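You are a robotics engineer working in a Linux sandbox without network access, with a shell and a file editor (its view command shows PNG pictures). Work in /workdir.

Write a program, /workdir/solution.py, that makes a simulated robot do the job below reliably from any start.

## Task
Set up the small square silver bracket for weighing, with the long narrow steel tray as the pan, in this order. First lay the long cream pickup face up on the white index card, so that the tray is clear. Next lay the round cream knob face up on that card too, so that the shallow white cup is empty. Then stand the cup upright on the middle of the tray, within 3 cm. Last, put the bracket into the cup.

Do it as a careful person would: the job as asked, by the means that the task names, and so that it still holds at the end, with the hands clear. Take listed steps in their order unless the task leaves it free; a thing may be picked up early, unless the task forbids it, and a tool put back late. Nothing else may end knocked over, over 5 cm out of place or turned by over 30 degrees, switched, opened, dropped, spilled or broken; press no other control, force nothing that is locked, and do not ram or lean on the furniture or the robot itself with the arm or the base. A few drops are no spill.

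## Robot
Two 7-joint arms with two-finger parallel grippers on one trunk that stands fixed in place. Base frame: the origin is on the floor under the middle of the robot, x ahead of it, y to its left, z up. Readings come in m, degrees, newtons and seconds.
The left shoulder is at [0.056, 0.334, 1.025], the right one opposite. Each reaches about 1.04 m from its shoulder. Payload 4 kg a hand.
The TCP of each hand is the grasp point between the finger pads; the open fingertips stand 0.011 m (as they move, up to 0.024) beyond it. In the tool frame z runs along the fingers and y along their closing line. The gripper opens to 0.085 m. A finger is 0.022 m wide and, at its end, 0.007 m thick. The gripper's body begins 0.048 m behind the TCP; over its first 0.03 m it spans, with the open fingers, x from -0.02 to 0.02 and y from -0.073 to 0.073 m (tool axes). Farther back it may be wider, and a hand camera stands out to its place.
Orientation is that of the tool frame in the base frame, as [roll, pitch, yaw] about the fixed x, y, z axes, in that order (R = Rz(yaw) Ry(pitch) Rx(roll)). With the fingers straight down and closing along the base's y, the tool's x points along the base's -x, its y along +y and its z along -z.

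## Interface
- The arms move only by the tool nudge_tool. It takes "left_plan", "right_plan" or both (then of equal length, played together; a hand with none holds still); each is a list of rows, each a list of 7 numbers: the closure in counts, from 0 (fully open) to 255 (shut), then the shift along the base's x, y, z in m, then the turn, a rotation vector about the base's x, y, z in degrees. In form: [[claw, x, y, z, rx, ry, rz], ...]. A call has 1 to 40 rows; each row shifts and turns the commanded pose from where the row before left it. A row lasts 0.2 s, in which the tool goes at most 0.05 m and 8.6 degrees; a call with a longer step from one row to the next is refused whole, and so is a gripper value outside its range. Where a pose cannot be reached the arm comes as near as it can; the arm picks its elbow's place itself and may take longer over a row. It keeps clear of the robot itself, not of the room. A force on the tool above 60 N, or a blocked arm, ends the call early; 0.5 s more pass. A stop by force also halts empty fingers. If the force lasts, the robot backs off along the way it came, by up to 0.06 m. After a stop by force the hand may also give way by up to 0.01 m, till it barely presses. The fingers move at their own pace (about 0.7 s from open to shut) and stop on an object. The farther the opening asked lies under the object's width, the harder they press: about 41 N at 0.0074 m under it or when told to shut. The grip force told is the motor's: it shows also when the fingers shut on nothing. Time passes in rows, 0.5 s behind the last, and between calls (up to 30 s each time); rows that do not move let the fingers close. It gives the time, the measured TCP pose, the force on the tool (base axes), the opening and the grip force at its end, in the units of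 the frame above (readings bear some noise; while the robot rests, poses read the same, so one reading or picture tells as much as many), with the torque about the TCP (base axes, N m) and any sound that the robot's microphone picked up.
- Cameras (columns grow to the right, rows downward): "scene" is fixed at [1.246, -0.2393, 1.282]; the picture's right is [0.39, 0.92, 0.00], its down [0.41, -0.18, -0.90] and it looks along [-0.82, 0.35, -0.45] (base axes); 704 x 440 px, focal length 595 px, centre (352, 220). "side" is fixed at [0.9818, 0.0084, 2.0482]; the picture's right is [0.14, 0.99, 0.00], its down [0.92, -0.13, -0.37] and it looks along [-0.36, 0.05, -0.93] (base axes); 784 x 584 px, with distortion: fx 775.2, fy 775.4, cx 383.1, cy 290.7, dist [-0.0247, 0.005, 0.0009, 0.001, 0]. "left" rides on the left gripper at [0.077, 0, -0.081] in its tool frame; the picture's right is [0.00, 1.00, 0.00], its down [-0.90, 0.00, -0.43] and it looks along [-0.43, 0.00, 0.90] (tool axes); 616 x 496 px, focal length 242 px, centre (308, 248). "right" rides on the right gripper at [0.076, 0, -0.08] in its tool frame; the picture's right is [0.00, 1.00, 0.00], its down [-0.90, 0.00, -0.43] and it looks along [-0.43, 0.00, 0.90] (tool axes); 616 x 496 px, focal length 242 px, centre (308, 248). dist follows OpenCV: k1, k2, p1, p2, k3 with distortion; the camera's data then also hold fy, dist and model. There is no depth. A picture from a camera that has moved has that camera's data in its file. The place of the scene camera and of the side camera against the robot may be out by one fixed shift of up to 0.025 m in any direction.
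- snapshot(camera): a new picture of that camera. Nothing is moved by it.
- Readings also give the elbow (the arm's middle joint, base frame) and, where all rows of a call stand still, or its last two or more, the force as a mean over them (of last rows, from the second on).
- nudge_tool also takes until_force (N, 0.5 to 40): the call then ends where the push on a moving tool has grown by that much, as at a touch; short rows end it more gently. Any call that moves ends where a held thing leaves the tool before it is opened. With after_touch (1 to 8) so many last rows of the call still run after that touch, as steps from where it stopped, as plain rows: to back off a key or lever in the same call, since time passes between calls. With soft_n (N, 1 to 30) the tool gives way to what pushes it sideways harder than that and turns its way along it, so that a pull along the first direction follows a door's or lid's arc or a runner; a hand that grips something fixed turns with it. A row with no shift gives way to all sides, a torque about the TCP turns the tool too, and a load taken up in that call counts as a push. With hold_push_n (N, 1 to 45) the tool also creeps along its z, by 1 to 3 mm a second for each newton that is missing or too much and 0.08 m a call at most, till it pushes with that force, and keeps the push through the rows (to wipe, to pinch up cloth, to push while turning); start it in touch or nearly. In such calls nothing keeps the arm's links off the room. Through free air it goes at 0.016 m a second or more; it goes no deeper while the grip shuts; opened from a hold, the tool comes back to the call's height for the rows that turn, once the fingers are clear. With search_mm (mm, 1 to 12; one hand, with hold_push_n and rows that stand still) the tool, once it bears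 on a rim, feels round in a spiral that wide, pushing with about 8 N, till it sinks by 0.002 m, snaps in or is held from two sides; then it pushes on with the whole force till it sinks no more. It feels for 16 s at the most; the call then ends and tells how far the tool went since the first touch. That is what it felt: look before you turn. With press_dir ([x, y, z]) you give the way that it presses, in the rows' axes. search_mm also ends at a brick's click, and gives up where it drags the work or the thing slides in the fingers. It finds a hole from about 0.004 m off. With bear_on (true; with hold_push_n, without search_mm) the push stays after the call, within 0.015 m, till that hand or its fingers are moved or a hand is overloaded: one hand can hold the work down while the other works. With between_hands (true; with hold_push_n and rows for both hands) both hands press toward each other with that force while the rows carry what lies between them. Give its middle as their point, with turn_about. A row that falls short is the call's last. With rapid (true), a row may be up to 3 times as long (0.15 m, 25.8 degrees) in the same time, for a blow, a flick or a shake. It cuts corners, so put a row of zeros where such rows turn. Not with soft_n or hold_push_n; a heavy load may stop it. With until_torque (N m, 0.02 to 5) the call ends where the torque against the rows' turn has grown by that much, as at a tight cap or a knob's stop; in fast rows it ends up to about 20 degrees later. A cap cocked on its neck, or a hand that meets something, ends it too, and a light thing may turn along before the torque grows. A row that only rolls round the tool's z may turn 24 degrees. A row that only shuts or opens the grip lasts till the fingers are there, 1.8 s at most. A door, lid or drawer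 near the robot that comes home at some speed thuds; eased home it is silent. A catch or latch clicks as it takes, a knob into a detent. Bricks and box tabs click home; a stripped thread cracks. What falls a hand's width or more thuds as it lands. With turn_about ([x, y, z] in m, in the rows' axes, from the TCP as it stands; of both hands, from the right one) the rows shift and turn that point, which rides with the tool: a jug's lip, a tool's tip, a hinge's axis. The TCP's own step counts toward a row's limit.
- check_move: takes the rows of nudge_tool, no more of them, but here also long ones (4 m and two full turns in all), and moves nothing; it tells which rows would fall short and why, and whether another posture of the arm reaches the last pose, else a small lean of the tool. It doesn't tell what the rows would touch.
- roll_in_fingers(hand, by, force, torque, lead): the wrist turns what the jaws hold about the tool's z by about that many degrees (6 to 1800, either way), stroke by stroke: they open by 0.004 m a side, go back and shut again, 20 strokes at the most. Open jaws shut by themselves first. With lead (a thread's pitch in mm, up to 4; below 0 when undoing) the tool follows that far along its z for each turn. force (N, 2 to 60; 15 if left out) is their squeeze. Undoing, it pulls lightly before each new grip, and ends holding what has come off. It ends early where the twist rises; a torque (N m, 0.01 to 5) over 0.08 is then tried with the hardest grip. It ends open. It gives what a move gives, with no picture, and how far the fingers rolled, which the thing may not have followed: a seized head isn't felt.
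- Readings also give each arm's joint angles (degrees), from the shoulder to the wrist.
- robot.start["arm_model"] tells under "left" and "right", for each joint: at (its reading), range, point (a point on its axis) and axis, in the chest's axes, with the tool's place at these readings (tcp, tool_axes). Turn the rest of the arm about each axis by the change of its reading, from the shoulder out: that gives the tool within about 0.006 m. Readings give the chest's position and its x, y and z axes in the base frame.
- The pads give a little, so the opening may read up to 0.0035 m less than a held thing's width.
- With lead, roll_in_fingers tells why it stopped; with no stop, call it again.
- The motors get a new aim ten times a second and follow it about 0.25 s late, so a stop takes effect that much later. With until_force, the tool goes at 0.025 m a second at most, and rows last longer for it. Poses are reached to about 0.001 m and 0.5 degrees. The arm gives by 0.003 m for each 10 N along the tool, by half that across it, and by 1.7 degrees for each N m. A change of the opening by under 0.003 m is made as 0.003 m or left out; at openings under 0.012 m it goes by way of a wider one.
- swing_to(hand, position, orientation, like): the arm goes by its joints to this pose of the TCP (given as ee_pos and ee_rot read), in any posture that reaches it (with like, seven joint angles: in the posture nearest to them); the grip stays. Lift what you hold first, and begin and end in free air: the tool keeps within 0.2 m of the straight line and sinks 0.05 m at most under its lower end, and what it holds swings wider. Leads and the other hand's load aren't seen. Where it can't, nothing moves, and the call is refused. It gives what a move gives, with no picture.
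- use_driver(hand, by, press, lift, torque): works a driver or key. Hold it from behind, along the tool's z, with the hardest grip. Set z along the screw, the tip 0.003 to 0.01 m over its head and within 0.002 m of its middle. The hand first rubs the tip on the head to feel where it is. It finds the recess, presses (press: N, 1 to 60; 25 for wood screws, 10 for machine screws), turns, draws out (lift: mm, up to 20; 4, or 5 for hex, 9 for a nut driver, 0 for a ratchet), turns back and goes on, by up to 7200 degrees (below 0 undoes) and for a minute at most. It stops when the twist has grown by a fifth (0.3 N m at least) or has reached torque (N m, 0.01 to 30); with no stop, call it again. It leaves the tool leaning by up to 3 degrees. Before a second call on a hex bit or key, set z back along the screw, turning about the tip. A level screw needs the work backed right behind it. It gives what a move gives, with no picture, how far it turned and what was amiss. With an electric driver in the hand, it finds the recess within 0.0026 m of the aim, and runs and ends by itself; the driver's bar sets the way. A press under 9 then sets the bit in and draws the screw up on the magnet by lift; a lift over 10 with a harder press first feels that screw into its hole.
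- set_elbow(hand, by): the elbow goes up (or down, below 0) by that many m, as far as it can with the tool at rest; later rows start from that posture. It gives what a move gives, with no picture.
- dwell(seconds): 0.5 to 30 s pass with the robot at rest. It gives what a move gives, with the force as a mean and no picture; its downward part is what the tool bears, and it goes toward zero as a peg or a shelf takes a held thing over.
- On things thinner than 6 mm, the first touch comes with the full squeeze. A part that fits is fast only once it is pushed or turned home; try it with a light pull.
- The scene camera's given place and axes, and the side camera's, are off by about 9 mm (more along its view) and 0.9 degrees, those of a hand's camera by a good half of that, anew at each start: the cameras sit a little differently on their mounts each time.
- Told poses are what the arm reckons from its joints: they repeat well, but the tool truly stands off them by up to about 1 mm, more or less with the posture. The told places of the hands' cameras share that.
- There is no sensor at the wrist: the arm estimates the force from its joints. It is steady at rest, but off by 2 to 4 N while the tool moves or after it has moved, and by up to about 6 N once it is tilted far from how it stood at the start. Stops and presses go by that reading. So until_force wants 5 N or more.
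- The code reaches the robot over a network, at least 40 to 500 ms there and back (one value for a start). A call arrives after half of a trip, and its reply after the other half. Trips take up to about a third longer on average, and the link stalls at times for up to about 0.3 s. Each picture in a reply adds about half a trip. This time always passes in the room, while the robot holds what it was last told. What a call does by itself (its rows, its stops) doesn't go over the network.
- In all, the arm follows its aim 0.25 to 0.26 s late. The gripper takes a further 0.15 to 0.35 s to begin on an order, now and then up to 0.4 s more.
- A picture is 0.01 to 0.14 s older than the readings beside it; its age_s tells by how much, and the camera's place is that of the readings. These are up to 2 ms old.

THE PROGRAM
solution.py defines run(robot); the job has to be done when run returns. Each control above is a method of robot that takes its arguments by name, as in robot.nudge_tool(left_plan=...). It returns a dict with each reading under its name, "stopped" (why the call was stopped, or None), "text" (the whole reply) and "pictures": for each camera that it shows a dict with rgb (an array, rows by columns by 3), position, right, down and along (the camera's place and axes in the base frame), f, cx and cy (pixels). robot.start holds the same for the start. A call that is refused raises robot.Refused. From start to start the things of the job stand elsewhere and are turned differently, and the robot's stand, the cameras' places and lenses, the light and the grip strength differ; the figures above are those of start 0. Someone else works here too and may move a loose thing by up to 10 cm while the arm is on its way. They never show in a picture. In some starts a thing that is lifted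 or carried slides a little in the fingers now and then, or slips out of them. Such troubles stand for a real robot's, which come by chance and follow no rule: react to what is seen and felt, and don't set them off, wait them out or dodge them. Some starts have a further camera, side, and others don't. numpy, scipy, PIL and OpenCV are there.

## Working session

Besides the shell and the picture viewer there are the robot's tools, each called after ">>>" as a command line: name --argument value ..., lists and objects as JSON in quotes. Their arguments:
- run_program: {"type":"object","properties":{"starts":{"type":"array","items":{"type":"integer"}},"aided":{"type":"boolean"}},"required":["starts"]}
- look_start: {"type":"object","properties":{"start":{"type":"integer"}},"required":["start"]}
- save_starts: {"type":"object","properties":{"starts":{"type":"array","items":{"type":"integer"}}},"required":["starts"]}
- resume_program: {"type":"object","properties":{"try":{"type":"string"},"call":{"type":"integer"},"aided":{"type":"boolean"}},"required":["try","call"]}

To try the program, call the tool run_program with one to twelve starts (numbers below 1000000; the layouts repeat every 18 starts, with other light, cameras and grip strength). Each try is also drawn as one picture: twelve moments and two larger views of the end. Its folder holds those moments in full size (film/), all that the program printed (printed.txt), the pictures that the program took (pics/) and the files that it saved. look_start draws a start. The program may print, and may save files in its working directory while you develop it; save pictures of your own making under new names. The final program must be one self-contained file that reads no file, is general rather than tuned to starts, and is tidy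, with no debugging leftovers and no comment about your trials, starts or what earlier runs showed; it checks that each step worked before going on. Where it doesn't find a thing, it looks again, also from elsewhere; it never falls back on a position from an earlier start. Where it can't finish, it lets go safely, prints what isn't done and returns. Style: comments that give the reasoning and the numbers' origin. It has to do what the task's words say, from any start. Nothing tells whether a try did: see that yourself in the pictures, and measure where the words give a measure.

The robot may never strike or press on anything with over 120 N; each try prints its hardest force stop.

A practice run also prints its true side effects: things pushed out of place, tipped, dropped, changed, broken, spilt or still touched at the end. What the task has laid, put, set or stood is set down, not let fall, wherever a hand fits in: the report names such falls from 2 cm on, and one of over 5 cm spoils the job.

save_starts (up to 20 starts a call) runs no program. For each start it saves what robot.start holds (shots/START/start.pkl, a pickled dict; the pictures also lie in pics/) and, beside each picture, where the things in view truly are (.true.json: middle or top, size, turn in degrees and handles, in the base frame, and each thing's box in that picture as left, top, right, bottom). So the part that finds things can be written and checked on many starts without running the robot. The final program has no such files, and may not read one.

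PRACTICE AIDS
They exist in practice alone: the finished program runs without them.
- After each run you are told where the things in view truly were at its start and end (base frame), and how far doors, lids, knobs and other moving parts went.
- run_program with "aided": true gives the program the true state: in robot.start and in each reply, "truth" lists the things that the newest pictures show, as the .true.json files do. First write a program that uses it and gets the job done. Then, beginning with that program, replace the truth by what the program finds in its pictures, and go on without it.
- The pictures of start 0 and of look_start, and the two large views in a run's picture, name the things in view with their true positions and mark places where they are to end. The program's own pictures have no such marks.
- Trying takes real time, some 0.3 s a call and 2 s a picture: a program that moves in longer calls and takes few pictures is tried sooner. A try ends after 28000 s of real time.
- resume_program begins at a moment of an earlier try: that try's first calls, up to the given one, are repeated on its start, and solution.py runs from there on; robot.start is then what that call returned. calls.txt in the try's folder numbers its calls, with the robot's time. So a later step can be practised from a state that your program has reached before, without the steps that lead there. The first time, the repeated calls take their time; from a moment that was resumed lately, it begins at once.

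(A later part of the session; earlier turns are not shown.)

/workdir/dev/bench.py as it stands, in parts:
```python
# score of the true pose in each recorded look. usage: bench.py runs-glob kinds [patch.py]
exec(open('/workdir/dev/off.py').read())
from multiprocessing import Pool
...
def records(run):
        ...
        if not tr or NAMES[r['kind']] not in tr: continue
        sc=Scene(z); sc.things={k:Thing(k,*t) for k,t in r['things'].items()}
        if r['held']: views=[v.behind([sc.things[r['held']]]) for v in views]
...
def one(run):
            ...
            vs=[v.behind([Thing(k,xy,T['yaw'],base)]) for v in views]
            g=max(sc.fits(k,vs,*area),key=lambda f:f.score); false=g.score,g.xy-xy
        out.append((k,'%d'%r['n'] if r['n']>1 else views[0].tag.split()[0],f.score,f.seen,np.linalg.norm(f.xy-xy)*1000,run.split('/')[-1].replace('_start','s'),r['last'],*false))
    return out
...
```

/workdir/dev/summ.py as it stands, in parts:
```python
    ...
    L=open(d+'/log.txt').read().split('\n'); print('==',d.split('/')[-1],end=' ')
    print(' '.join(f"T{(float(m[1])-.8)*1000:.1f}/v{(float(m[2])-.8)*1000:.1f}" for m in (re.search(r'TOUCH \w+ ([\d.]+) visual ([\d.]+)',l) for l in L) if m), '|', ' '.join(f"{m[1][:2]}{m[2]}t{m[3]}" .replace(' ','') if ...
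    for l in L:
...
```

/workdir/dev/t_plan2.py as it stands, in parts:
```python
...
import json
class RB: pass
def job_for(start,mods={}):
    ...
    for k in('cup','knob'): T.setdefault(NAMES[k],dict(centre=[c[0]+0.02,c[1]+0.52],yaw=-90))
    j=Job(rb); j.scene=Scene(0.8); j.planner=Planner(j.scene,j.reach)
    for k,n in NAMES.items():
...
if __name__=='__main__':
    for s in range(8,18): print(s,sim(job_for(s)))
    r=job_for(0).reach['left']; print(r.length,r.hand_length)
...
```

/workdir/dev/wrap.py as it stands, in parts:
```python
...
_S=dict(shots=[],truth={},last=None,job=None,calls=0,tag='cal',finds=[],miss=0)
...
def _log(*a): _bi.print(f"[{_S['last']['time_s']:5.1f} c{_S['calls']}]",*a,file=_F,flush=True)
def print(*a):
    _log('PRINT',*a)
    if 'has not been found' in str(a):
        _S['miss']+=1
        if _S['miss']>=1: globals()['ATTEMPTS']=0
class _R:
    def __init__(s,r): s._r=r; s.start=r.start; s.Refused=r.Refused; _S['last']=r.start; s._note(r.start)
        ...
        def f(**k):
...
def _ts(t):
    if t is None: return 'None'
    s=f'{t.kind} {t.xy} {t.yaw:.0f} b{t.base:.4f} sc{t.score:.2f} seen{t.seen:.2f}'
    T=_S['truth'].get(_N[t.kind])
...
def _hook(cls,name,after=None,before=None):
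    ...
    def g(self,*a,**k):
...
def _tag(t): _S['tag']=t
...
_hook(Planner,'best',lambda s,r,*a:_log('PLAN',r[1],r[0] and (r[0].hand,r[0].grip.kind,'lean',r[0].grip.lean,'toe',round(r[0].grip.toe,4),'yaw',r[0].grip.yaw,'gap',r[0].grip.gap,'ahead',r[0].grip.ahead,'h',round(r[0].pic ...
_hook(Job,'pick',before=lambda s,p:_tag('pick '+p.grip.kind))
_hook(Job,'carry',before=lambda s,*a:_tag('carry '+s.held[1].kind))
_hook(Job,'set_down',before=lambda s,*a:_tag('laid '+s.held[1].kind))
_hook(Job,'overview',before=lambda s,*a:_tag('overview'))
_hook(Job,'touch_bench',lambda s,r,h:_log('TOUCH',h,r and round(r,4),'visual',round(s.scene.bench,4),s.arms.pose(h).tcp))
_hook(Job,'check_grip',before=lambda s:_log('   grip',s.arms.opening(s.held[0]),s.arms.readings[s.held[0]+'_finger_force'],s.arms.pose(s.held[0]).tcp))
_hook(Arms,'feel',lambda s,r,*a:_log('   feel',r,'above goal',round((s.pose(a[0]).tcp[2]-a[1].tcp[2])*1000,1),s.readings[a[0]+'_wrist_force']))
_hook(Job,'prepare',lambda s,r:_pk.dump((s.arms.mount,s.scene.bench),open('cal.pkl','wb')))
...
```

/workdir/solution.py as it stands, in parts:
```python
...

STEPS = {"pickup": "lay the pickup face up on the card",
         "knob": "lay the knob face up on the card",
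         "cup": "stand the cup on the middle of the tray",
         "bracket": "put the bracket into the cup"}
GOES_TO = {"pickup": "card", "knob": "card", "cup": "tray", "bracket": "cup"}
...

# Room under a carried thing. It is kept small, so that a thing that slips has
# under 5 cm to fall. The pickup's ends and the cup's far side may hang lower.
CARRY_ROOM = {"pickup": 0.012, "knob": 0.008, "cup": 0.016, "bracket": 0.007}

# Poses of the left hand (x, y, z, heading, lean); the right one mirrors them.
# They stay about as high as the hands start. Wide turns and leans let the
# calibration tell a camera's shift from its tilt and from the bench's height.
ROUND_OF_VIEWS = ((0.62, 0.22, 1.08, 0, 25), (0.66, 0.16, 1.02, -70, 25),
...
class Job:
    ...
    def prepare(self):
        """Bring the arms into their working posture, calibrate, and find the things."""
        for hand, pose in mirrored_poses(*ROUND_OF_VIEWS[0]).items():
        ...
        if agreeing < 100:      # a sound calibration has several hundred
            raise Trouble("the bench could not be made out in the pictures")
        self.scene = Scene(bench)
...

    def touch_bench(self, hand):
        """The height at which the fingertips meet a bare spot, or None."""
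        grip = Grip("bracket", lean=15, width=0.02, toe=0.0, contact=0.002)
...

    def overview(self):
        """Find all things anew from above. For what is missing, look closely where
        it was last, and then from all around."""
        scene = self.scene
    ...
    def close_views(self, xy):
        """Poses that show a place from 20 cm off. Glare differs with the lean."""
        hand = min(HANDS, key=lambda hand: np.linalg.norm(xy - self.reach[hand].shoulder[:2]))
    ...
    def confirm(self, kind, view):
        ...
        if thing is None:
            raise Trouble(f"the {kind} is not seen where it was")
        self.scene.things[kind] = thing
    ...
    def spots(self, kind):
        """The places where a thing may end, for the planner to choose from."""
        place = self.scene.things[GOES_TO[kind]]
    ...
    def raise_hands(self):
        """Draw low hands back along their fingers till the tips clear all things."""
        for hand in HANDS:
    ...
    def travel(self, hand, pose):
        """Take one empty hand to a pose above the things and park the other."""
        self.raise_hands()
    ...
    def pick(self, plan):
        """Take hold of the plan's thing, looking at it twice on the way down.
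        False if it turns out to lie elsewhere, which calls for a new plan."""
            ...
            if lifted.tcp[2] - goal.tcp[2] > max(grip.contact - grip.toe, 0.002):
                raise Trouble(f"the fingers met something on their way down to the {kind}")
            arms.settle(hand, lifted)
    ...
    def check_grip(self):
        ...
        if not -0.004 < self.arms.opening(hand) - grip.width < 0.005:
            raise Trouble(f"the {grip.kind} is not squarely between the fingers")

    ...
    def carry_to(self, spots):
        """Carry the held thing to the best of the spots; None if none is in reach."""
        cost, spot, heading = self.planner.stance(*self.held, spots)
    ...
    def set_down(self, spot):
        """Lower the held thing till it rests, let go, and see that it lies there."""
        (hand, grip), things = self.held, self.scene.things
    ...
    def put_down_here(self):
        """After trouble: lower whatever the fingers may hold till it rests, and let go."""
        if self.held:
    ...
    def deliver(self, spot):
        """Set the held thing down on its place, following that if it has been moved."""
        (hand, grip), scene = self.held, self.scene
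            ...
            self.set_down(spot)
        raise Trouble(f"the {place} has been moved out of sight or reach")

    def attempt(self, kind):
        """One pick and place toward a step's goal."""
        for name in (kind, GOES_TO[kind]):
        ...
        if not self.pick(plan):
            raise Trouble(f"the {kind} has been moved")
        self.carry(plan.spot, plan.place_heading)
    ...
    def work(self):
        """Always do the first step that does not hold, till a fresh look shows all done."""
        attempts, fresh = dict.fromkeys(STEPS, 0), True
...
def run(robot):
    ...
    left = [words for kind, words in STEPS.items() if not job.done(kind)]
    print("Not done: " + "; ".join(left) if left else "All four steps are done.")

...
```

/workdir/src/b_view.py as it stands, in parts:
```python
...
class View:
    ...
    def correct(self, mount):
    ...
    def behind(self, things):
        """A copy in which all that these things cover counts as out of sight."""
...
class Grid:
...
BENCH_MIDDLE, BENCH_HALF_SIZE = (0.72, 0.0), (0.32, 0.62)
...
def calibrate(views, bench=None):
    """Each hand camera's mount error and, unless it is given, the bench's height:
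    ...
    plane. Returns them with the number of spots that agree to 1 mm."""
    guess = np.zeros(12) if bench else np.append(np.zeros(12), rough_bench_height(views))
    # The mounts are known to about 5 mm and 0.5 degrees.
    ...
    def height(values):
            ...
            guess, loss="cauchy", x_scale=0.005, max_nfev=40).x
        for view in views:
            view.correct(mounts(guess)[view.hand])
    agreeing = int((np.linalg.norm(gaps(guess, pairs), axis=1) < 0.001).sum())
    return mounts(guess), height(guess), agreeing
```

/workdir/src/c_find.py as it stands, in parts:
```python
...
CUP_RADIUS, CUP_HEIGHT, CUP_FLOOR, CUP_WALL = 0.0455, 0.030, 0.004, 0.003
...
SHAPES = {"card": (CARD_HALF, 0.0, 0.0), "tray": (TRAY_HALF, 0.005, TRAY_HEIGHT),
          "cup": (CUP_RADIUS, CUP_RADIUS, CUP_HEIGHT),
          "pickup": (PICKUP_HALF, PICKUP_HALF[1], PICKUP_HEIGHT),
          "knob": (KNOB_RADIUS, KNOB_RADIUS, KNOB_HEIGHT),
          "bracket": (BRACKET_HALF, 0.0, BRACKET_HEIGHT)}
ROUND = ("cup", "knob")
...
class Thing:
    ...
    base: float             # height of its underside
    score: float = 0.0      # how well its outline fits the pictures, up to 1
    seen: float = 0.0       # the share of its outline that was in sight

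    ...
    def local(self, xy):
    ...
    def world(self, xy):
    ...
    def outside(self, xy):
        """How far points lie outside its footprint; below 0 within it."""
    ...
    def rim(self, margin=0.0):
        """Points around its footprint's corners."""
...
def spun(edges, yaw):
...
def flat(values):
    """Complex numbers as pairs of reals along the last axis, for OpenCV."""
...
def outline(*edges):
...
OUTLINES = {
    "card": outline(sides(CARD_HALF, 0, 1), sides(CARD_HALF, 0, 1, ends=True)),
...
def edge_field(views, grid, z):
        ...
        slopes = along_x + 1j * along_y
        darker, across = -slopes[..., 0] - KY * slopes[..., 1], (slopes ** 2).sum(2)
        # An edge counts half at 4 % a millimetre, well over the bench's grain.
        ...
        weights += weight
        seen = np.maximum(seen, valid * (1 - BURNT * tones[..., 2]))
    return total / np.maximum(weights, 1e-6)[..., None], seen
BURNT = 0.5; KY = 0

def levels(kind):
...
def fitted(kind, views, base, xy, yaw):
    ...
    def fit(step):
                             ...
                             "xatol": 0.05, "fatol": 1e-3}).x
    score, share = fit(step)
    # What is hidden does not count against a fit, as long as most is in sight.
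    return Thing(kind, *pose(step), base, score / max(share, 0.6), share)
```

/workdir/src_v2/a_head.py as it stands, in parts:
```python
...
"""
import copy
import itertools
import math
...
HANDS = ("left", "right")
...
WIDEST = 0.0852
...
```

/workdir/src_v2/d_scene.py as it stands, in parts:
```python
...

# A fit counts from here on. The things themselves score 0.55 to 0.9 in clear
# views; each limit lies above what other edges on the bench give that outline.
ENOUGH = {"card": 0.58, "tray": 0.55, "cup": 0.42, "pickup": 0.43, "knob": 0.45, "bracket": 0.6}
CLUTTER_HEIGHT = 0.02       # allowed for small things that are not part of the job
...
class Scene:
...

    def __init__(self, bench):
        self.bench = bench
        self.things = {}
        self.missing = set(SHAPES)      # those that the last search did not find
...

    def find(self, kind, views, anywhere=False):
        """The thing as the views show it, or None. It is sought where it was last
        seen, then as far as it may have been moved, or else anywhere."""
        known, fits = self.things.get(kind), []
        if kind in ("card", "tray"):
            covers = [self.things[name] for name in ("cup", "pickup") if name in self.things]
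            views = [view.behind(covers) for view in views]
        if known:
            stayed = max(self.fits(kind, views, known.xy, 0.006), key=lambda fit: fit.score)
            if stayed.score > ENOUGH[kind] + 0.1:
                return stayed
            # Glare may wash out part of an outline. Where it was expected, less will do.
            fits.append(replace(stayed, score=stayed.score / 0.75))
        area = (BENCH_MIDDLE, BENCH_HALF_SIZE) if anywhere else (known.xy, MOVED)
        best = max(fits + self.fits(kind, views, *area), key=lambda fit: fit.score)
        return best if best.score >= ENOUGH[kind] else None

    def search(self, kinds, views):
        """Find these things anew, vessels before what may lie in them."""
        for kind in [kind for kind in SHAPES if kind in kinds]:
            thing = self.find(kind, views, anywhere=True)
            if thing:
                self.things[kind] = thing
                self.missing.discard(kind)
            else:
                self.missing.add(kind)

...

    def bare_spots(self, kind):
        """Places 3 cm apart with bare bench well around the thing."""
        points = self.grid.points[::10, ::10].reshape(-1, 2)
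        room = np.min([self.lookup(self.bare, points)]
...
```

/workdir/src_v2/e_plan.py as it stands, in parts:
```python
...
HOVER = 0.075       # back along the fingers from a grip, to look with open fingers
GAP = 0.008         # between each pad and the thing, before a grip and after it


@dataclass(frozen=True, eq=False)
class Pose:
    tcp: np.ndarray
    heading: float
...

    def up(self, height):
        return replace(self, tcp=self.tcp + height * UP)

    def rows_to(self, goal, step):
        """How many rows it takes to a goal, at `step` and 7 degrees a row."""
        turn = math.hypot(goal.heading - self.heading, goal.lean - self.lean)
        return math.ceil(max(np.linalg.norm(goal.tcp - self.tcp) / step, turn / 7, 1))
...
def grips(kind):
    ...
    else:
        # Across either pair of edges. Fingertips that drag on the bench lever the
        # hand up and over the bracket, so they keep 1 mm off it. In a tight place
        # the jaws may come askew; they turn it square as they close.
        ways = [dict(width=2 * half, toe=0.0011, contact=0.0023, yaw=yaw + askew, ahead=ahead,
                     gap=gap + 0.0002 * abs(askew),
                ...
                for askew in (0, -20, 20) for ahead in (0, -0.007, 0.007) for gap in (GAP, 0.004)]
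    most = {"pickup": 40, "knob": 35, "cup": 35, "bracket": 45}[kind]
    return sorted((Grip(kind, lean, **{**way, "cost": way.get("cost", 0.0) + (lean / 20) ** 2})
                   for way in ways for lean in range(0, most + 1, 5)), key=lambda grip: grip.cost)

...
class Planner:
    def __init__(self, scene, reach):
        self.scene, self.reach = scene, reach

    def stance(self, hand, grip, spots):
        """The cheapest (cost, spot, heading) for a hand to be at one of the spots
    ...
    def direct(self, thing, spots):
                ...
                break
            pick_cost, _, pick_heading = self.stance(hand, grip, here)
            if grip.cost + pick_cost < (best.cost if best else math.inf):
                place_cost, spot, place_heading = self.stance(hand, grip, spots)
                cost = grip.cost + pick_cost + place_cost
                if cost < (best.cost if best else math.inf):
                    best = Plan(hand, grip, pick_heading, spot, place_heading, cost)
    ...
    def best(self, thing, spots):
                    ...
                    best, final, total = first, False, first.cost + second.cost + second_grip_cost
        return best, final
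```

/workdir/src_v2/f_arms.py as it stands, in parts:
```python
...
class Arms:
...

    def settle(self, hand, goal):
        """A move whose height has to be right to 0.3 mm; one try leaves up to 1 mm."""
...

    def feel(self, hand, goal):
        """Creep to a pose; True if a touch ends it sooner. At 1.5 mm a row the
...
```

```bash
cd /workdir && python3 - <<'EOF'
def sub(path, *pairs):
    s=open(path).read()
    for a,b in pairs:
        assert s.count(a)==1,(path,a,s.count(a))
        s=s.replace(a,b)
    open(path,'w').write(s)

sub('src/c_find.py',
 ("-slopes[..., 0] - KY * slopes[..., 1], (slopes","-slopes[..., 0], (slopes"),
 ("BURNT = 0.5; KY = 0\n","\n"),("1 - BURNT * tones","1 - 0.5 * tones"),
 ('''    score, share = fit(step)
    # What is hidden does not count against a fit, as long as most is in sight.
    return Thing(kind, *pose(step), base, score / max(share, 0.6), share)
''','''    return Thing(kind, *pose(step), base, *fit(step))
'''),
 ("# how well its outline fits the pictures, up to 1","# the share of its outline that the pictures bear out"),
 ("# the share of its outline that was in sight","# and the share that was in sight"))

s=open('src/d_scene.py').read()
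old=s[s.index("    def find(self"):s.index("    def search(self")]
sub('src/d_scene.py',
 ('''# A fit counts from here on. The things themselves score 0.55 to 0.9 in clear
# views; each limit lies above what other edges on the bench give that outline.
ENOUGH = {"card": 0.58, "tray": 0.55, "cup": 0.42, "pickup": 0.43, "knob": 0.45, "bracket": 0.6}''',
 '''# A fit counts from here on. The things themselves score 0.55 to 0.9 in clear
# views; each limit lies above what other edges on the bench give that outline.
ENOUGH = {"card": 0.62, "tray": 0.42, "cup": 0.4, "pickup": 0.42, "knob": 0.42, "bracket": 0.55}'''),
 (old,'''    def find(self, kind, views, anywhere=False):
        """The thing as the views show it, or None. It is sought where it was last
        seen, then as far as it may have been moved, or else anywhere."""
        known, rated = self.things.get(kind), []
        if kind in ("card", "tray"):
            covers = [self.things[name] for name in ("cup", "pickup") if name in self.things]
            views = [view.behind(covers) for view in views]
        if known:
            # With a long thing's ends out of sight, any place along its sides fits,
            # so each millimetre from the last place costs 0.01.
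            stayed = max(self.fits(kind, views, known.xy, 0.006)
                         + [fitted(kind, views, self.base_at(kind, known.xy), known.xy, known.yaw)],
                         key=lambda fit: fit.score - 10 * np.linalg.norm(fit.xy - known.xy) * fit.seen)
            # Where a thing is expected, a third of its outline will do, and a
            # quarter of that may be washed out by glare.
            rating = stayed.score / max(stayed.seen, 0.35)
            if rating > ENOUGH[kind] + 0.15:
                return stayed
            rated.append((rating / 0.75, stayed))
        area = (BENCH_MIDDLE, BENCH_HALF_SIZE) if anywhere else (known.xy, MOVED)
        # Elsewhere, what is hidden counts half against a fit.
        rated += [(2 * fit.score / (1 + fit.seen), fit) for fit in self.fits(kind, views, *area)]
        rating, best = max(rated, key=lambda pair: pair[0])
        return best if rating >= ENOUGH[kind] else None

'''),
 ('''    def bare_spots(self, kind):
        """Places 3 cm apart with bare bench well around the thing."""''','''    def bare_spots(self, kind):
        """Places 3 cm apart with bare bench around the thing, and room for the
        fingers where they stand out beyond it."""'''))

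sub('src/e_plan.py',
 ('''        # Across either pair of edges. Fingertips that drag on the bench lever the
        # hand up and over the bracket, so they keep 1 mm off it. In a tight place
        # the jaws may come askew; they turn it square as they close.
        ways = [dict(width=2 * half, toe=0.0011, contact=0.0023, yaw=yaw + askew, ahead=ahead,''',
  '''        # Across either pair of edges, with the fingertips just off the bench. In a
        # tight place the jaws may come askew; they turn it square as they close.
        ways = [dict(width=2 * half, toe=0.0008, contact=0.002, yaw=yaw + askew, ahead=ahead,'''),
 ('''    most = {"pickup": 40, "knob": 35, "cup": 35, "bracket": 45}[kind]
''','''    # Upright pads ride up over the thin bracket; leaning ones catch it with a corner.
    least, most = {"pickup": (0, 40), "knob": (0, 35), "cup": (0, 35), "bracket": (15, 45)}[kind]
'''),
 ("for way in ways for lean in range(0, most + 1, 5)), key=lambda grip: grip.cost)",
  "for way in ways for lean in range(least, most + 1, 5)),\n                  key=lambda grip: grip.cost)"),
 ('''    def up(self, height):
        return replace(self, tcp=self.tcp + height * UP)
''','''    def up(self, height):
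        return replace(self, tcp=self.tcp + height * UP)

    def out(self, distance):
        return replace(self, tcp=self.tcp + [distance, 0, 0])
'''),
 ('''        self.scene, self.reach = scene, reach
''','''        self.scene, self.reach = scene, reach
        self.failed = []        # plans whose grip or look did not work
'''),
 ('''            pick_cost, _, pick_heading = self.stance(hand, grip, here)
''','''            pick_cost, _, pick_heading = self.stance(hand, grip, here)
            # After a failure another lean or hand is tried, which also changes the glare.
            pick_cost += 1.5 * sum(plan.hand == hand and plan.grip.kind == grip.kind
                                   and abs(plan.grip.lean - grip.lean) < 10 for plan in self.failed)
'''))

s=open('src/f_arms.py').read()
sub('src/f_arms.py',(s[s.index("    def settle("):s.index("    def feel(")],""))
EOF
cat > src/g_job.py <<'EOF'
# ------------------------------------------------------------------ the job

STEPS = {"pickup": "lay the pickup face up on the card",
         "knob": "lay the knob face up on the card",
         "cup": "stand the cup on the middle of the tray",
         "bracket": "put the bracket into the cup"}
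GOES_TO = {"pickup": "card", "knob": "card", "cup": "tray", "bracket": "cup"}
MOST_MOVES = 24         # four are needed if all goes well
MOST_SEARCHES = 3       # in a row, for a thing that is not found

# Room under a carried thing. It is kept small, so that a thing that slips has
# under 5 cm to fall. The pickup's ends and the cup's far side may hang lower.
CARRY_ROOM = {"pickup": 0.012, "knob": 0.008, "cup": 0.016, "bracket": 0.007}
# Nearer than this to the cup's middle, the bracket leaves the fingers no room.
BESIDE_CUP = CUP_RADIUS + 0.035

# Poses of the left hand (x, y, z, heading, lean); the right one mirrors them.
# They stay about as high as the hands start. Wide turns and leans let the
# calibration tell a camera's shift from its tilt and from the bench's height.
ROUND_OF_VIEWS = ((0.62, 0.22, 1.08, 0, 25), (0.66, 0.16, 1.02, -70, 25),
                  (0.66, 0.22, 1.00, -10, 5), (0.66, 0.20, 1.02, 70, 15),
                  (0.60, 0.18, 1.02, -10, 45), (0.50, 0.24, 1.06, 0, 25))
MORE_VIEWS = ((0.60, 0.34, 1.00, 20, 30), (0.68, 0.30, 0.98, -40, 20), (0.66, 0.15, 0.98, 20, 30))
PARKED = (0.48, 0.42, 1.08, 0, 10)


def mirrored_poses(x, y, z, heading, lean, middle=0.0):
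    return {hand: Pose(np.array([x, middle + side * y, z]), side * heading, lean)
            for hand, side in SIDE.items()}


class Job:
    def __init__(self, robot):
        self.arms = Arms(robot)
        self.mishaps = (Trouble, robot.Refused)
        self.reach = {hand: Reach(robot.start, hand) for hand in HANDS}
        self.scene = Scene()
        self.planner = Planner(self.scene, self.reach)
        self.held = None        # (hand, grip) while the fingers may have something

    # ---- looking

    def views_from(self, poses):
        views = []
        for pose in poses:
            self.arms.go(mirrored_poses(*pose))
            views += [self.arms.view(hand) for hand in HANDS]
        return views

    def prepare(self):
        """Bring the arms into their working posture, calibrate, and find the things."""
        arms, scene, views = self.arms, self.scene, []
        for hand in HANDS * 2:      # twice, as one arm may be in the other's way at first
            with contextlib.suppress(*self.mishaps):
                arms.swing(hand, mirrored_poses(*ROUND_OF_VIEWS[0])[hand])
        for poses in (ROUND_OF_VIEWS, MORE_VIEWS):
            views += self.views_from(poses)
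            arms.mount, scene.bench, agreeing = calibrate(views)
            if agreeing >= 100:     # a sound calibration has several hundred
                break
        else:
            raise Trouble("the bench could not be made out in the pictures")
        scene.survey(views)
        # Pictures give the bench's height to 2 mm, which shifts all places by as
        # much. A touch gives it to 0.5 mm, and as the fingers will meet it.
        touches = [z for z in map(self.touch_bench, HANDS) if z and abs(z - scene.bench) < 0.005]
        if touches:
            arms.mount, scene.bench, _ = calibrate(views, float(np.mean(touches)))
            scene.survey(views)

    def touch_bench(self, hand):
        """The height at which the fingertips meet a bare spot, or None."""
        grip = Grip("bracket", lean=15, width=0.02, toe=0.0, contact=0.002)
        spots = [replace(spot, cost=np.linalg.norm(spot.xy - self.reach[hand].shoulder[:2]))
                 for spot in self.scene.bare_spots(grip.kind)]
        cost, spot, heading = self.planner.stance(hand, grip, spots)
        if cost == math.inf:
            return None
        pose = grip.pose(spot.xy, spot.base, heading)
        with contextlib.suppress(*self.mishaps):
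            self.travel(hand, pose.back(HOVER))
            self.arms.claw[hand] = claw_counts(grip.width)
            self.arms.go({hand: pose.up(0.01)}, 0.01)
            if self.arms.feel(hand, pose.up(-0.01)):
                return self.arms.pose(hand).tcp[2] - grip.tcp[2]
        return None

    def overview(self):
        """Find all things anew from above. For what is missing, look closely where
        it was last and into the vessels, and then from all around."""
        scene = self.scene
        self.raise_hands()
        x, y = np.clip(np.mean([thing.xy for thing in scene.things.values()] or [BENCH_MIDDLE], 0),
                       (0.56, -0.1), (0.76, 0.1))
        scene.survey(self.views_from([(x - 0.09, 0.19, 1.06, 0, 25, y),
                                      (x - 0.14, 0.16, 1.00, -10, 40, y)]))
        for kind in SHAPES:
            places = [scene.things.get(kind)] + [vessel for vessel, _ in scene.rests(kind)]
            for hand, pose in (look for place in places if place for look in self.close_views(place.xy)):
                if kind in scene.missing:
                    self.travel(hand, pose)
                    scene.search([kind], [self.arms.view(hand)])
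        if scene.missing:
            self.raise_hands()
            scene.search(scene.missing, self.views_from(ROUND_OF_VIEWS + MORE_VIEWS))

    def close_views(self, xy):
        """Poses that show a place from 20 cm off. Glare differs with the lean."""
        hand = min(HANDS, key=lambda hand: np.linalg.norm(xy - self.reach[hand].shoulder[:2]))
        poses = [Pose(at_height(xy, self.scene.bench + 0.04), float(self.reach[hand].bearing(xy)),
                      lean).back(HOVER) for lean in (20, 5, 40)]
        return [(hand, pose) for pose in poses
                if self.reach[hand].spare(pose.tcp, pose.heading, pose.lean) > 0]

    def confirm(self, kind, hand):
        """Find a thing anew with a hand that is near it, or raise Trouble. Returns
        how far it is from where it was thought to be."""
        known, thing = self.scene.things[kind], self.scene.find(kind, [self.arms.view(hand)])
        if thing is None:
            raise Trouble(f"the {kind} is not seen where it was")
        self.scene.things[kind] = thing
        return np.linalg.norm(thing.xy - known.xy)

    # ---- what is asked

    def done(self, kind):
        things = self.scene.things
        if {kind, GOES_TO[kind]} & self.scene.missing:
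            return False
        thing, place = things[kind], things[GOES_TO[kind]]
        if kind == "cup":
            # Half of the 3 cm along the tray; across it the cup has to span both rims.
            return bool(np.all(np.abs(place.local(thing.xy)) < (0.015, 0.008)))
        if kind == "bracket":
            # Judged by the height too, for it could also lie in the tray under the cup.
            return place.outside(thing.xy) < -CUP_WALL - 0.005
        return place.outside(thing.rim()).max() < 0

    def next_step(self):
        return next((kind for kind in STEPS if not self.done(kind)), None)

    def spots(self, kind):
        """The places where a thing may end, for the planner to choose from."""
        place = self.scene.things[GOES_TO[kind]]
        base = self.scene.base_at(kind, place.xy)
        if kind == "bracket":
            return [Spot(place.xy, base)]
        if kind == "cup":
            # With the hand square to the tray, its camera sees both of the tray's ends.
            return [Spot(place.xy, base, place.yaw + 90 + turn, (turn / 30) ** 2)
                    for turn in range(-60, 61, 15)]
        if kind == "pickup":
            # Along the card in one half of it, which leaves the other half to the
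            # knob. The far half is better, as the hands lean in from the near one.
            spots = [Spot(place.world((u, v)), place.base, place.yaw + turn,
                          0.3 * (place.world((u, v))[0] < place.xy[0]) + abs(turn) / 20)
                     for u in (-0.008, 0.008) for v in (-0.014, 0.014) for turn in (-10, 0, 10)]
            # Where the reach calls for it, aslant toward one end.
            spots += [Spot(place.world((u, 0)), place.base, place.yaw + turn, 0.5 + abs(turn) / 25)
                      for u in (-0.018, 0.018) for turn in (-40, -25, 25, 40)]
        else:
            spots = [Spot(place.world((u, v)), place.base, None, 10 * math.hypot(u, v))
                     for u in np.linspace(-0.036, 0.036, 7) for v in np.linspace(-0.018, 0.018, 5)]

        def room(spot):
            edge = spot.xy + flat(spun(OUTLINES[kind], spot.yaw or 0.0)[:, :1])
            return min((other.outside(edge).min() for other in self.scene.others(kind)), default=1)

        return [spot for spot in spots if room(spot) > 0.005]

    def spots_aside(self, kind, away_from):
        """The nearest bare places that keep well clear of another thing, even if
        that has been moved."""
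        clear = MOVED + np.max(SHAPES[kind][0])
        spots = [replace(spot, cost=5 * np.linalg.norm(spot.xy - self.scene.things[kind].xy))
                 for spot in self.scene.bare_spots(kind)
                 if np.linalg.norm(spot.xy - away_from.xy) > clear]
        return sorted(spots, key=lambda spot: spot.cost)[:40]

    # ---- moving

    def raise_hands(self):
        """Draw low hands back along their fingers till the tips clear all things."""
        for hand in HANDS:
            pose = self.arms.pose(hand)
            missing = self.scene.bench + 0.1 - pose.tcp[2]
            if missing > 0.005:
                self.arms.shift(hand, pose.back(missing / math.cos(math.radians(pose.lean))), 0.02)
            self.arms.claw[hand] = 0

    def travel(self, hand, pose):
        """Take one empty hand to a pose above the things and park the other."""
        self.raise_hands()
        other, = set(HANDS) - {hand}
        parked = mirrored_poses(*PARKED)[other]
        if np.linalg.norm(self.arms.pose(other).tcp - parked.tcp) > 0.02:
            self.arms.go({other: parked})
        self.arms.go({hand: pose})

    def pick(self, plan):
        """Take hold of the plan's thing, looking at it twice on the way down."""
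        arms, scene, hand, grip, kind = self.arms, self.scene, plan.hand, plan.grip, plan.grip.kind

        def aim():
            thing, heading = scene.things[kind], plan.pick_heading
            if kind not in ROUND:
                heading += wrap(thing.yaw - grip.yaw - heading, 180)
            return grip.pose(thing.xy, thing.base, heading)

        def look():
            if self.confirm(kind, hand) > 0.006:
                self.planner.failed.remove(plan)    # no fault of the plan's
                raise Trouble(f"the {kind} has been moved")

        self.planner.failed.append(plan)            # till the grip holds
        self.travel(hand, aim().back(HOVER))
        look()
        # Stop 12 mm over the thing and its neighbours, for a last look.
        thing = scene.things[kind]
        over = max(scene.ground(thing.xy, kind, 0.04), thing.top) + 0.012 - thing.base - grip.toe
        arms.claw[hand] = claw_counts(grip.opening)
        arms.go({hand: aim().back(over / math.cos(math.radians(grip.lean)))}, 0.012)
        arms.fingers(hand, grip.opening)
        look()

        goal = aim()
        # The bracket is too thin for a computed height, so feel for what it lies on.
        if arms.feel(hand, goal.back(-0.012) if kind == "bracket" else goal):
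            # The tips swing forward as they close, and would drag what they press on.
            lifted = arms.pose(hand).up(tip_reach(grip.width) - tip_reach(grip.opening) + 0.0008)
            if lifted.tcp[2] - goal.tcp[2] > max(grip.contact - grip.toe, 0.002):
                raise Trouble(f"the fingers met something on their way down to the {kind}")
            arms.shift(hand, lifted)
        elif kind == "bracket":
            raise Trouble("the fingers felt no bench around the bracket")
        self.held = hand, grip
        arms.fingers(hand, grip.width - 0.008)      # 8 mm under gives the full squeeze
        self.check_grip()
        self.planner.failed.remove(plan)

    def check_grip(self):
        hand, grip = self.held
        # The pads give, so the opening may read up to 3.5 mm less than the width.
        if not -0.004 < self.arms.opening(hand) - grip.width < 0.005:
            raise Trouble(f"the {grip.kind} is not squarely between the fingers")

    def carry(self, spot, heading):
        """Take the held thing to above a spot."""
        hand, grip = self.held
        start = self.arms.pose(hand)
        path = self.planner.route(hand, grip, start, grip.pose(spot.xy, spot.base, heading))
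        self.arms.go_along({hand: start.line_to(path[0], start.rows_to(path[0], 0.008)) + path})
        self.check_grip()
        self.scene.things[grip.kind] = Thing(grip.kind, spot.xy, heading + grip.yaw,
                                             path[-1].tcp[2] - grip.tcp[2])

    def carry_to(self, spots):
        """Carry the held thing to the best of the spots; None if none is in reach."""
        cost, spot, heading = self.planner.stance(*self.held, spots)
        if cost == math.inf:
            return None
        self.carry(spot, heading)
        return spot

    def set_down(self, spot):
        """Lower the held thing till it rests, let go, and see that it lies there."""
        (hand, grip), things = self.held, self.scene.things
        pose = self.arms.pose(hand)
        # Aim up to 2 mm too low, so that it surely rests; the arm gives that much at
        # 6 N. The fingertips stay 1 mm clear, or they would drag as they open.
        lower = min(0.002, grip.toe - 0.001)
        self.arms.feel(hand, pose.up(spot.base + grip.tcp[2] - lower - pose.tcp[2]))
        self.let_go()
        things[grip.kind] = replace(things[grip.kind], base=spot.base)
        self.confirm(grip.kind, hand)

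    def let_go(self):
        hand, grip = self.held
        self.arms.fingers(hand, max(grip.opening, self.arms.opening(hand) + GAP))
        self.held = None
        self.arms.shift(hand, self.arms.pose(hand).back(HOVER))
        self.arms.fingers(hand, WIDEST)

    def put_down_here(self):
        """After trouble: lower whatever the fingers may hold till it rests, and let go."""
        if self.held:
            hand, grip = self.held
            pose, things = self.arms.pose(hand), self.scene.things
            things[grip.kind] = replace(
                things[grip.kind], xy=(pose.tcp - turned(grip.tcp, pose.heading)[0])[:2])
            if self.arms.opening(hand) > grip.width - 0.004:
                self.arms.feel(hand, pose.up(self.scene.bench + grip.tcp[2] - pose.tcp[2]))
            self.let_go()

    def deliver(self, spot):
        """Set the held thing down on its place, following that if it has been moved."""
        (hand, grip), scene = self.held, self.scene
        kind, place = grip.kind, GOES_TO[grip.kind]
        for _ in range(3):
            old = scene.things[place]
            new = scene.find(place, [self.arms.view(hand).behind([scene.things[kind]])])
            if new is None:
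                break
            scene.things[place] = new
            if not all(map(self.done, itertools.takewhile(kind.__ne__, STEPS))):
                break       # an earlier step has come undone with it
            if np.abs(new.outside(old.rim())).max() < 0.004:
                self.set_down(spot)
                return
            spot = self.carry_to(self.spots(kind))
            if spot is None:
                break
        spot = self.carry_to(self.spots_aside(kind, old))
        if spot:
            self.set_down(spot)
        raise Trouble(f"the {place} has been moved")

    def need(self, *kinds):
        for kind in kinds:
            if kind in self.scene.missing:
                raise Trouble(f"the {kind} has not been found")

    def take(self, plan, kind):
        if plan is None:
            raise Trouble(f"no hand can take the {kind} where it has to go")
        self.pick(plan)
        self.carry(plan.spot, plan.place_heading)

    def set_aside(self, kind, away_from):
        self.need(kind)
        plan = self.planner.direct(self.scene.things[kind], self.spots_aside(kind, away_from))
        self.take(plan, kind)
        self.set_down(plan.spot)

    def attempt(self, kind):
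        """One pick and place toward a step's goal."""
        things = self.scene.things
        self.need(GOES_TO[kind])
        place, bracket = things[GOES_TO[kind]], things.get("bracket")
        # A bracket that has fallen beside the cup or under it can't be got at. So the
        # cup makes way for it, and it is cleared off before the cup comes back.
        apart = np.linalg.norm(bracket.xy - place.xy) if bracket else math.inf
        if kind == "bracket" and apart < BESIDE_CUP:
            self.set_aside("cup", bracket)
        elif kind == "cup" and apart < BESIDE_CUP + 0.01 and not self.done("bracket"):
            self.set_aside("bracket", place)
        else:
            self.need(kind)
            plan, final = self.planner.best(things[kind], self.spots(kind))
            self.take(plan, kind)
            (self.deliver if final else self.set_down)(plan.spot)

    def work(self):
        """Always do the first step that does not hold, till a fresh look shows all done."""
        look_first, searches = bool(self.scene.missing), 0
        for _ in range(MOST_MOVES):
            try:
                if look_first or self.next_step() is None:
                    self.overview()
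                    searches = searches + 1 if self.scene.missing else 0
                    if self.next_step() is None or searches > MOST_SEARCHES:
                        return
                look_first = False
                self.attempt(self.next_step())
            except self.mishaps as mishap:
                print(f"Looking again: {mishap}")
                self.put_down_here()
                look_first = True

    def finish(self):
        """Let go of anything still held, take the hands clear, and tell how it stands."""
        with contextlib.suppress(*self.mishaps):
            self.put_down_here()
            self.raise_hands()
            self.arms.go(mirrored_poses(*PARKED))
        left = [words for kind, words in STEPS.items() if not self.done(kind)]
        print("Not done: " + "; ".join(left) if left else "All four steps are done.")


def run(robot):
    job = Job(robot)
    try:
        job.prepare()
        job.work()
    except job.mishaps as mishap:
        print(f"Giving up: {mishap}")
    job.finish()
EOF
python3 - <<'EOF'
def sub(path, *pairs):
    s=open(path).read()
    for a,b in pairs:
        assert s.count(a)==1,(path,a,s.count(a))
        s=s.replace(a,b)
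    open(path,'w').write(s)
import os; os.chdir('/workdir')
sub('src/a_head.py',("import copy\n","import contextlib\nimport copy\n"))
sub('src/d_scene.py',("""    def __init__(self, bench):
        self.bench = bench
""","""    def __init__(self):
        self.bench = 0.0                # its height, once that has been measured
"""))
sub('src/g_job.py',('''# Room under a carried thing. It is kept small, so that a thing that slips has
# under 5 cm to fall. The pickup's ends and the cup's far side may hang lower.
CARRY_ROOM = {"pickup": 0.012, "knob": 0.008, "cup": 0.016, "bracket": 0.007}
''',''),("            # Judged by the height too, for it could also lie in the tray under the cup.\n",""))
sub('src/e_plan.py',('''before a grip and after it

''','''before a grip and after it
# Room under a carried thing. It is kept small, so that a thing that slips has
# under 5 cm to fall. The pickup's ends and the cup's far side may hang lower.
CARRY_ROOM = {"pickup": 0.012, "knob": 0.008, "cup": 0.016, "bracket": 0.007}

'''),('''        return best, final

''','''        return best, final

    def route(self, hand, grip, start, goal):
        """The poses by which to carry a thing, always just over what lies on the way.
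        A thing that slips is best off on bare bench, so a row over anything else
        counts as four, and the way may bend out from the robot to avoid those."""
        # The thing's underside and the fingers, seen from the TCP at heading 0.
        underside = flat(spun(OUTLINES[grip.kind], grip.yaw)[::4, :1])
        load = np.vstack([at_height(underside, 0.0), grip.fingers()]) - grip.tcp
        routes = []
        for first, last in itertools.product((0, 0.07, 0.12), repeat=2):
            corners = [start, start.out(first), goal.out(last), goal]
            line = [pose for a, b in zip(corners, corners[1:])
                    for pose in a.line_to(b, a.rows_to(b, 0.018))]
            headings = [pose.heading for pose in line]
            tcps, loads = np.array([pose.tcp for pose in line]), turned(load, headings)
            ground = self.scene.ground(tcps[:, None, :2] + loads[..., :2], grip.kind, 0.012)
            heights = (ground - loads[..., 2]).max(1) + CARRY_ROOM[grip.kind]
            # Climb by 8 mm a row. The arm rounds its path by about a row, so each
            # height holds a row longer.
            apart = np.abs(np.subtract.outer(*[np.arange(len(line))] * 2))
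            tcps[:, 2] = (heights - 0.008 * np.maximum(apart - 1, 0)).max(1)
            cost = (len(line) + 3 * (ground[:, :len(underside)].max(1) > self.scene.bench).sum()
                    + 1000 * (self.reach[hand].spare(tcps, headings, grip.lean).min() < 0))
            routes.append((cost, [replace(pose, tcp=tcp) for pose, tcp in zip(line, tcps)]))
        return min(routes, key=lambda route: route[0])[1]

'''))
EOF
sed -i 's/sc=Scene(z);/sc=Scene(); sc.bench=z;/' dev/bench.py; sed -i 's/j.scene=Scene(0.8); j.planner=Planner(j.scene,j.reach)/j.scene.bench=0.8; j.scene.missing=set()/; s/^class RB: pass/class RB: Refused=KeyError/' dev/t_plan2.py; python3 dev/build.py dev && tail -c 600 src/e_plan.py
```

```text
b by 8 mm a row. The arm rounds its path by about a row, so each
            # height holds a row longer.
            apart = np.abs(np.subtract.outer(*[np.arange(len(line))] * 2))
            tcps[:, 2] = (heights - 0.008 * np.maximum(apart - 1, 0)).max(1)
            cost = (len(line) + 3 * (ground[:, :len(underside)].max(1) > self.scene.bench).sum()
                    + 1000 * (self.reach[hand].spare(tcps, headings, grip.lean).min() < 0))
            routes.append((cost, [replace(pose, tcp=tcp) for pose, tcp in zip(line, tcps)]))
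        return min(routes, key=lambda route: route[0])[1]
```

```bash
cd /workdir && cat > dev/ed.py <<'EOF'
def sub(path, *pairs):
    path='/workdir/'+path; s=open(path).read()
    for a,b in pairs:
        assert s.count(a)==1,(path,a,s.count(a))
        s=s.replace(a,b)
    open(path,'w').write(s)
def between(path,a,b):
    s=open('/workdir/'+path).read(); i=s.index(a); return s[i:s.index(b,i)]
EOF
python3 - <<'EOF'
exec(open('/workdir/dev/ed.py').read())
sub('src/e_plan.py',('''            line = [pose for a, b in zip(corners, corners[1:])
                    for pose in a.line_to(b, a.rows_to(b, 0.018))]''','''            line = [start] + [pose for a, b in zip(corners, corners[1:])
                              for pose in a.line_to(b, a.rows_to(b, 0.018))]'''))
sub('src/b_view.py',('''    guess = np.zeros(12) if bench''','''    for view in views:
        view.correct(np.zeros(6))
    guess = np.zeros(12) if bench'''))
sub('dev/wrap.py',("""    if 'has not been found' in str(a):
        _S['miss']+=1
        if _S['miss']>=1: globals()['ATTEMPTS']=0
""",""),
("_hook(Job,'pick',before=lambda s,p:_tag('pick '+p.grip.kind))","""_hook(Job,'pick',before=lambda s,p:_tag('pick '+p.grip.kind))
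_hook(Job,'set_aside',before=lambda s,k,*a:_log('PRINT(aside)',k))
_hook(Planner,'route',lambda s,r,*a:_log('   route',len(r),'x',round(r[0].tcp[0],3),round(max(p.tcp[0] for p in r),3),round(r[-1].tcp[0],3)))
_cal=calibrate
def calibrate(*a):
    r=_cal(*a); _log('CAL',round(r[1],4),r[2]); return r
MOST_SEARCHES=1"""),
("s=f'{t.kind} {t.xy} {t.yaw:.0f} b{t.base:.4f} sc{t.score:.2f} seen{t.seen:.2f}'","s=f'{t.kind} {t.xy} {t.yaw:.0f} b{t.base:.4f} sc{t.score/max(t.seen,.35):.2f} seen{t.seen:.2f}'"))
sub('dev/bench.py',("f.score,f.seen,np","f.score/max(f.seen,.35),f.seen,np"),("g=max(sc.fits(k,vs,*area),key=lambda f:f.score); false=g.score,","g=max(sc.fits(k,vs,*area),key=lambda f:f.score/(1+f.seen)); false=2*g.score/(1+g.seen),"))
sub('dev/summ.py',("print(' '.join(f\"T{","print(L[-2][:7],'cal',*[l.split()[-1] for l in L if 'CAL' in l][:1],' '.join(f\"T{"))
EOF
sed -i 's/for s in range(8,18): print/for s in range(18): print/' dev/t_plan2.py; python3 dev/build.py dev && time python3 dev/t_plan2.py
```

```text
0 pi r l10 t5 y90 c4.0 | kn l l15 t3 y0 c1.4 | cu l l0 t11 y0 c0.0 | br l l15 t1 y0 c0.8
1 pi r l20 t4 y0 c2.4 | kn l l20 t3 y0 c2.3 | cu l l0 t11 y0 c0.0 | br l l15 t1 y90 c1.0
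2 pi r l0 t4 y0 c0.9 | kn r l25 t3 y0 c2.9 | cu l l5 t11 y0 c0.1 | br r l15 t1 y0 c0.8
3 pi r l15 t4 y0 c1.5 | kn l l10 t3 y0 c1.1 | cu l l0 t11 y0 c0.0 | br r l15 t1 y0 c1.0
4 pi r l5 t4 y0 c1.3 | kn l l10 t3 y0 c1.1 | cu l l0 t11 y0 c0.0 | br r l15 t1 y0 c1.0
5 pi l l25 t9 y0 c5.2 | kn l l25 t3 y0 c2.5 | cu l l0 t11 y0 c0.0 | br r l20 t1 y0 c1.6
6 pi r l20 t9 y0 c3.6 | kn l l20 t3 y0 c2.4 | cu l l0 t11 y0 c0.0 | br r l15 t1 y90 c1.6
7 pi r l15 t4 y0 c1.6 | kn l l15 t3 y0 c1.4 | cu l l0 t11 y0 c0.0 | br r l20 t1 y90 c2.2
8 pi r l20 t5 y90 c4.0 | kn l l25 t3 y0 c2.5 | cu l l10 t11 y0 c0.3 | br l l30 t1 y0 c2.4
9 pi r l5 t9 y0 c2.6 | kn l l30 t3 y0 c3.2 | cu l l5 t11 y0 c0.1 | br r l15 t1 y90 c1.0
10 pi r l15 t4 y0 c1.3 | kn l l15 t3 y0 c1.6 | cu l l0 t11 y0 c0.0 | br l l20 t1 y0 c1.4
11 pi r l0 t4 y0 c0.8 | kn l l20 t3 y0 c2.3 | cu l l0 t11 y0 c0.0 | br r l20 t1 y0 c1.2
12 pi r l15 t4 y0 c1.8 | kn r l15 t3 y0 c1.2 | cu l l0 t11 y0 c0.1 | br r l15 t1 y0 c0.9
13 pi r l10 t9 y0 c2.7 | kn l l5 t3 y0 c0.8 | cu l l0 t11 y0 c0.0 | br l l15 t1 y0 c0.9
14 pi r l15 t4 y0 c1.8 | kn l l20 t3 y0 c2.3 | cu l l5 t11 y0 c0.1 | br r l20 t1 y90 c1.4
15 pi r l20 t5 y90 c4.1 | kn l l15 t3 y0 c1.3 | cu l l0 t11 y0 c0.0 | br l l15 t1 y90 c1.0
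16 pi r l0 t9 y0 c2.4 | kn l l5 t3 y0 c0.7 | cu l l0 t11 y0 c0.0 | br l l15 t1 y0 c0.9
17 pi l l20 t5 y90 c4.8 | kn l l25 t3 y0 c2.2 | cu l l0 t11 y0 c0.0 | br l l15 t1 y0 c2.8
0.7353482220240386 0.30950161550466904
8 ['tray', 'pickup'] pi r l35 t5 y90 c6.4 | kn l l25 t3 y0 c2.5 | cu l l25 t11 y0 c1.6 | br l l30 t1 y0 c13.4
8 ['card'] pi r l20 t5 y90 c4.9 | kn> l l25 t3 y0 c2.0 4s | kn r l25 t3 y0 c3.8 | cu l l10 t11 y0 c0.3 | br l l30 t1 y0 c2.4
8 ['cup', 'knob'] pi r l20 t5 y90 c4.0 | kn l l25 t3 y0 c2.5 | cu l l20 t11 y0 c1.4 | br l l30 t1 y0 c2.4
8 ['bracket'] pi r l20 t5 y90 c4.0 | kn l l25 t3 y0 c2.5 | cu l l10 t11 y0 c0.3 | br l l40 t1 y-20 c9.3
17 ['tray', 'pickup'] pi l l20 t5 y90 c4.8 | kn l l25 t3 y0 c2.2 | cu l l15 t11 y0 c0.6 | br l l20 t1 y0 c3.2
17 ['card'] pi l l35 t5 y90 c7.6 | kn> l l15 t3 y0 c1.0 3s | kn r l20 t3 y0 c3.1 | cu l l0 t11 y0 c0.0 | br l l15 t1 y0 c2.8
17 ['cup', 'knob'] pi l l20 t5 y90 c4.8 | kn l l25 t3 y0 c2.2 | cu l l15 t11 y0 c0.6 | br l l15 t1 y0 c2.8
17 ['bracket'] pi l l20 t5 y90 c4.8 | kn l l25 t3 y0 c2.2 | cu l l0 t11 y0 c0.0 | br l l20 t1 y0 c1.2
real	0m22.175s
user	0m21.934s
sys	0m0.202s
```

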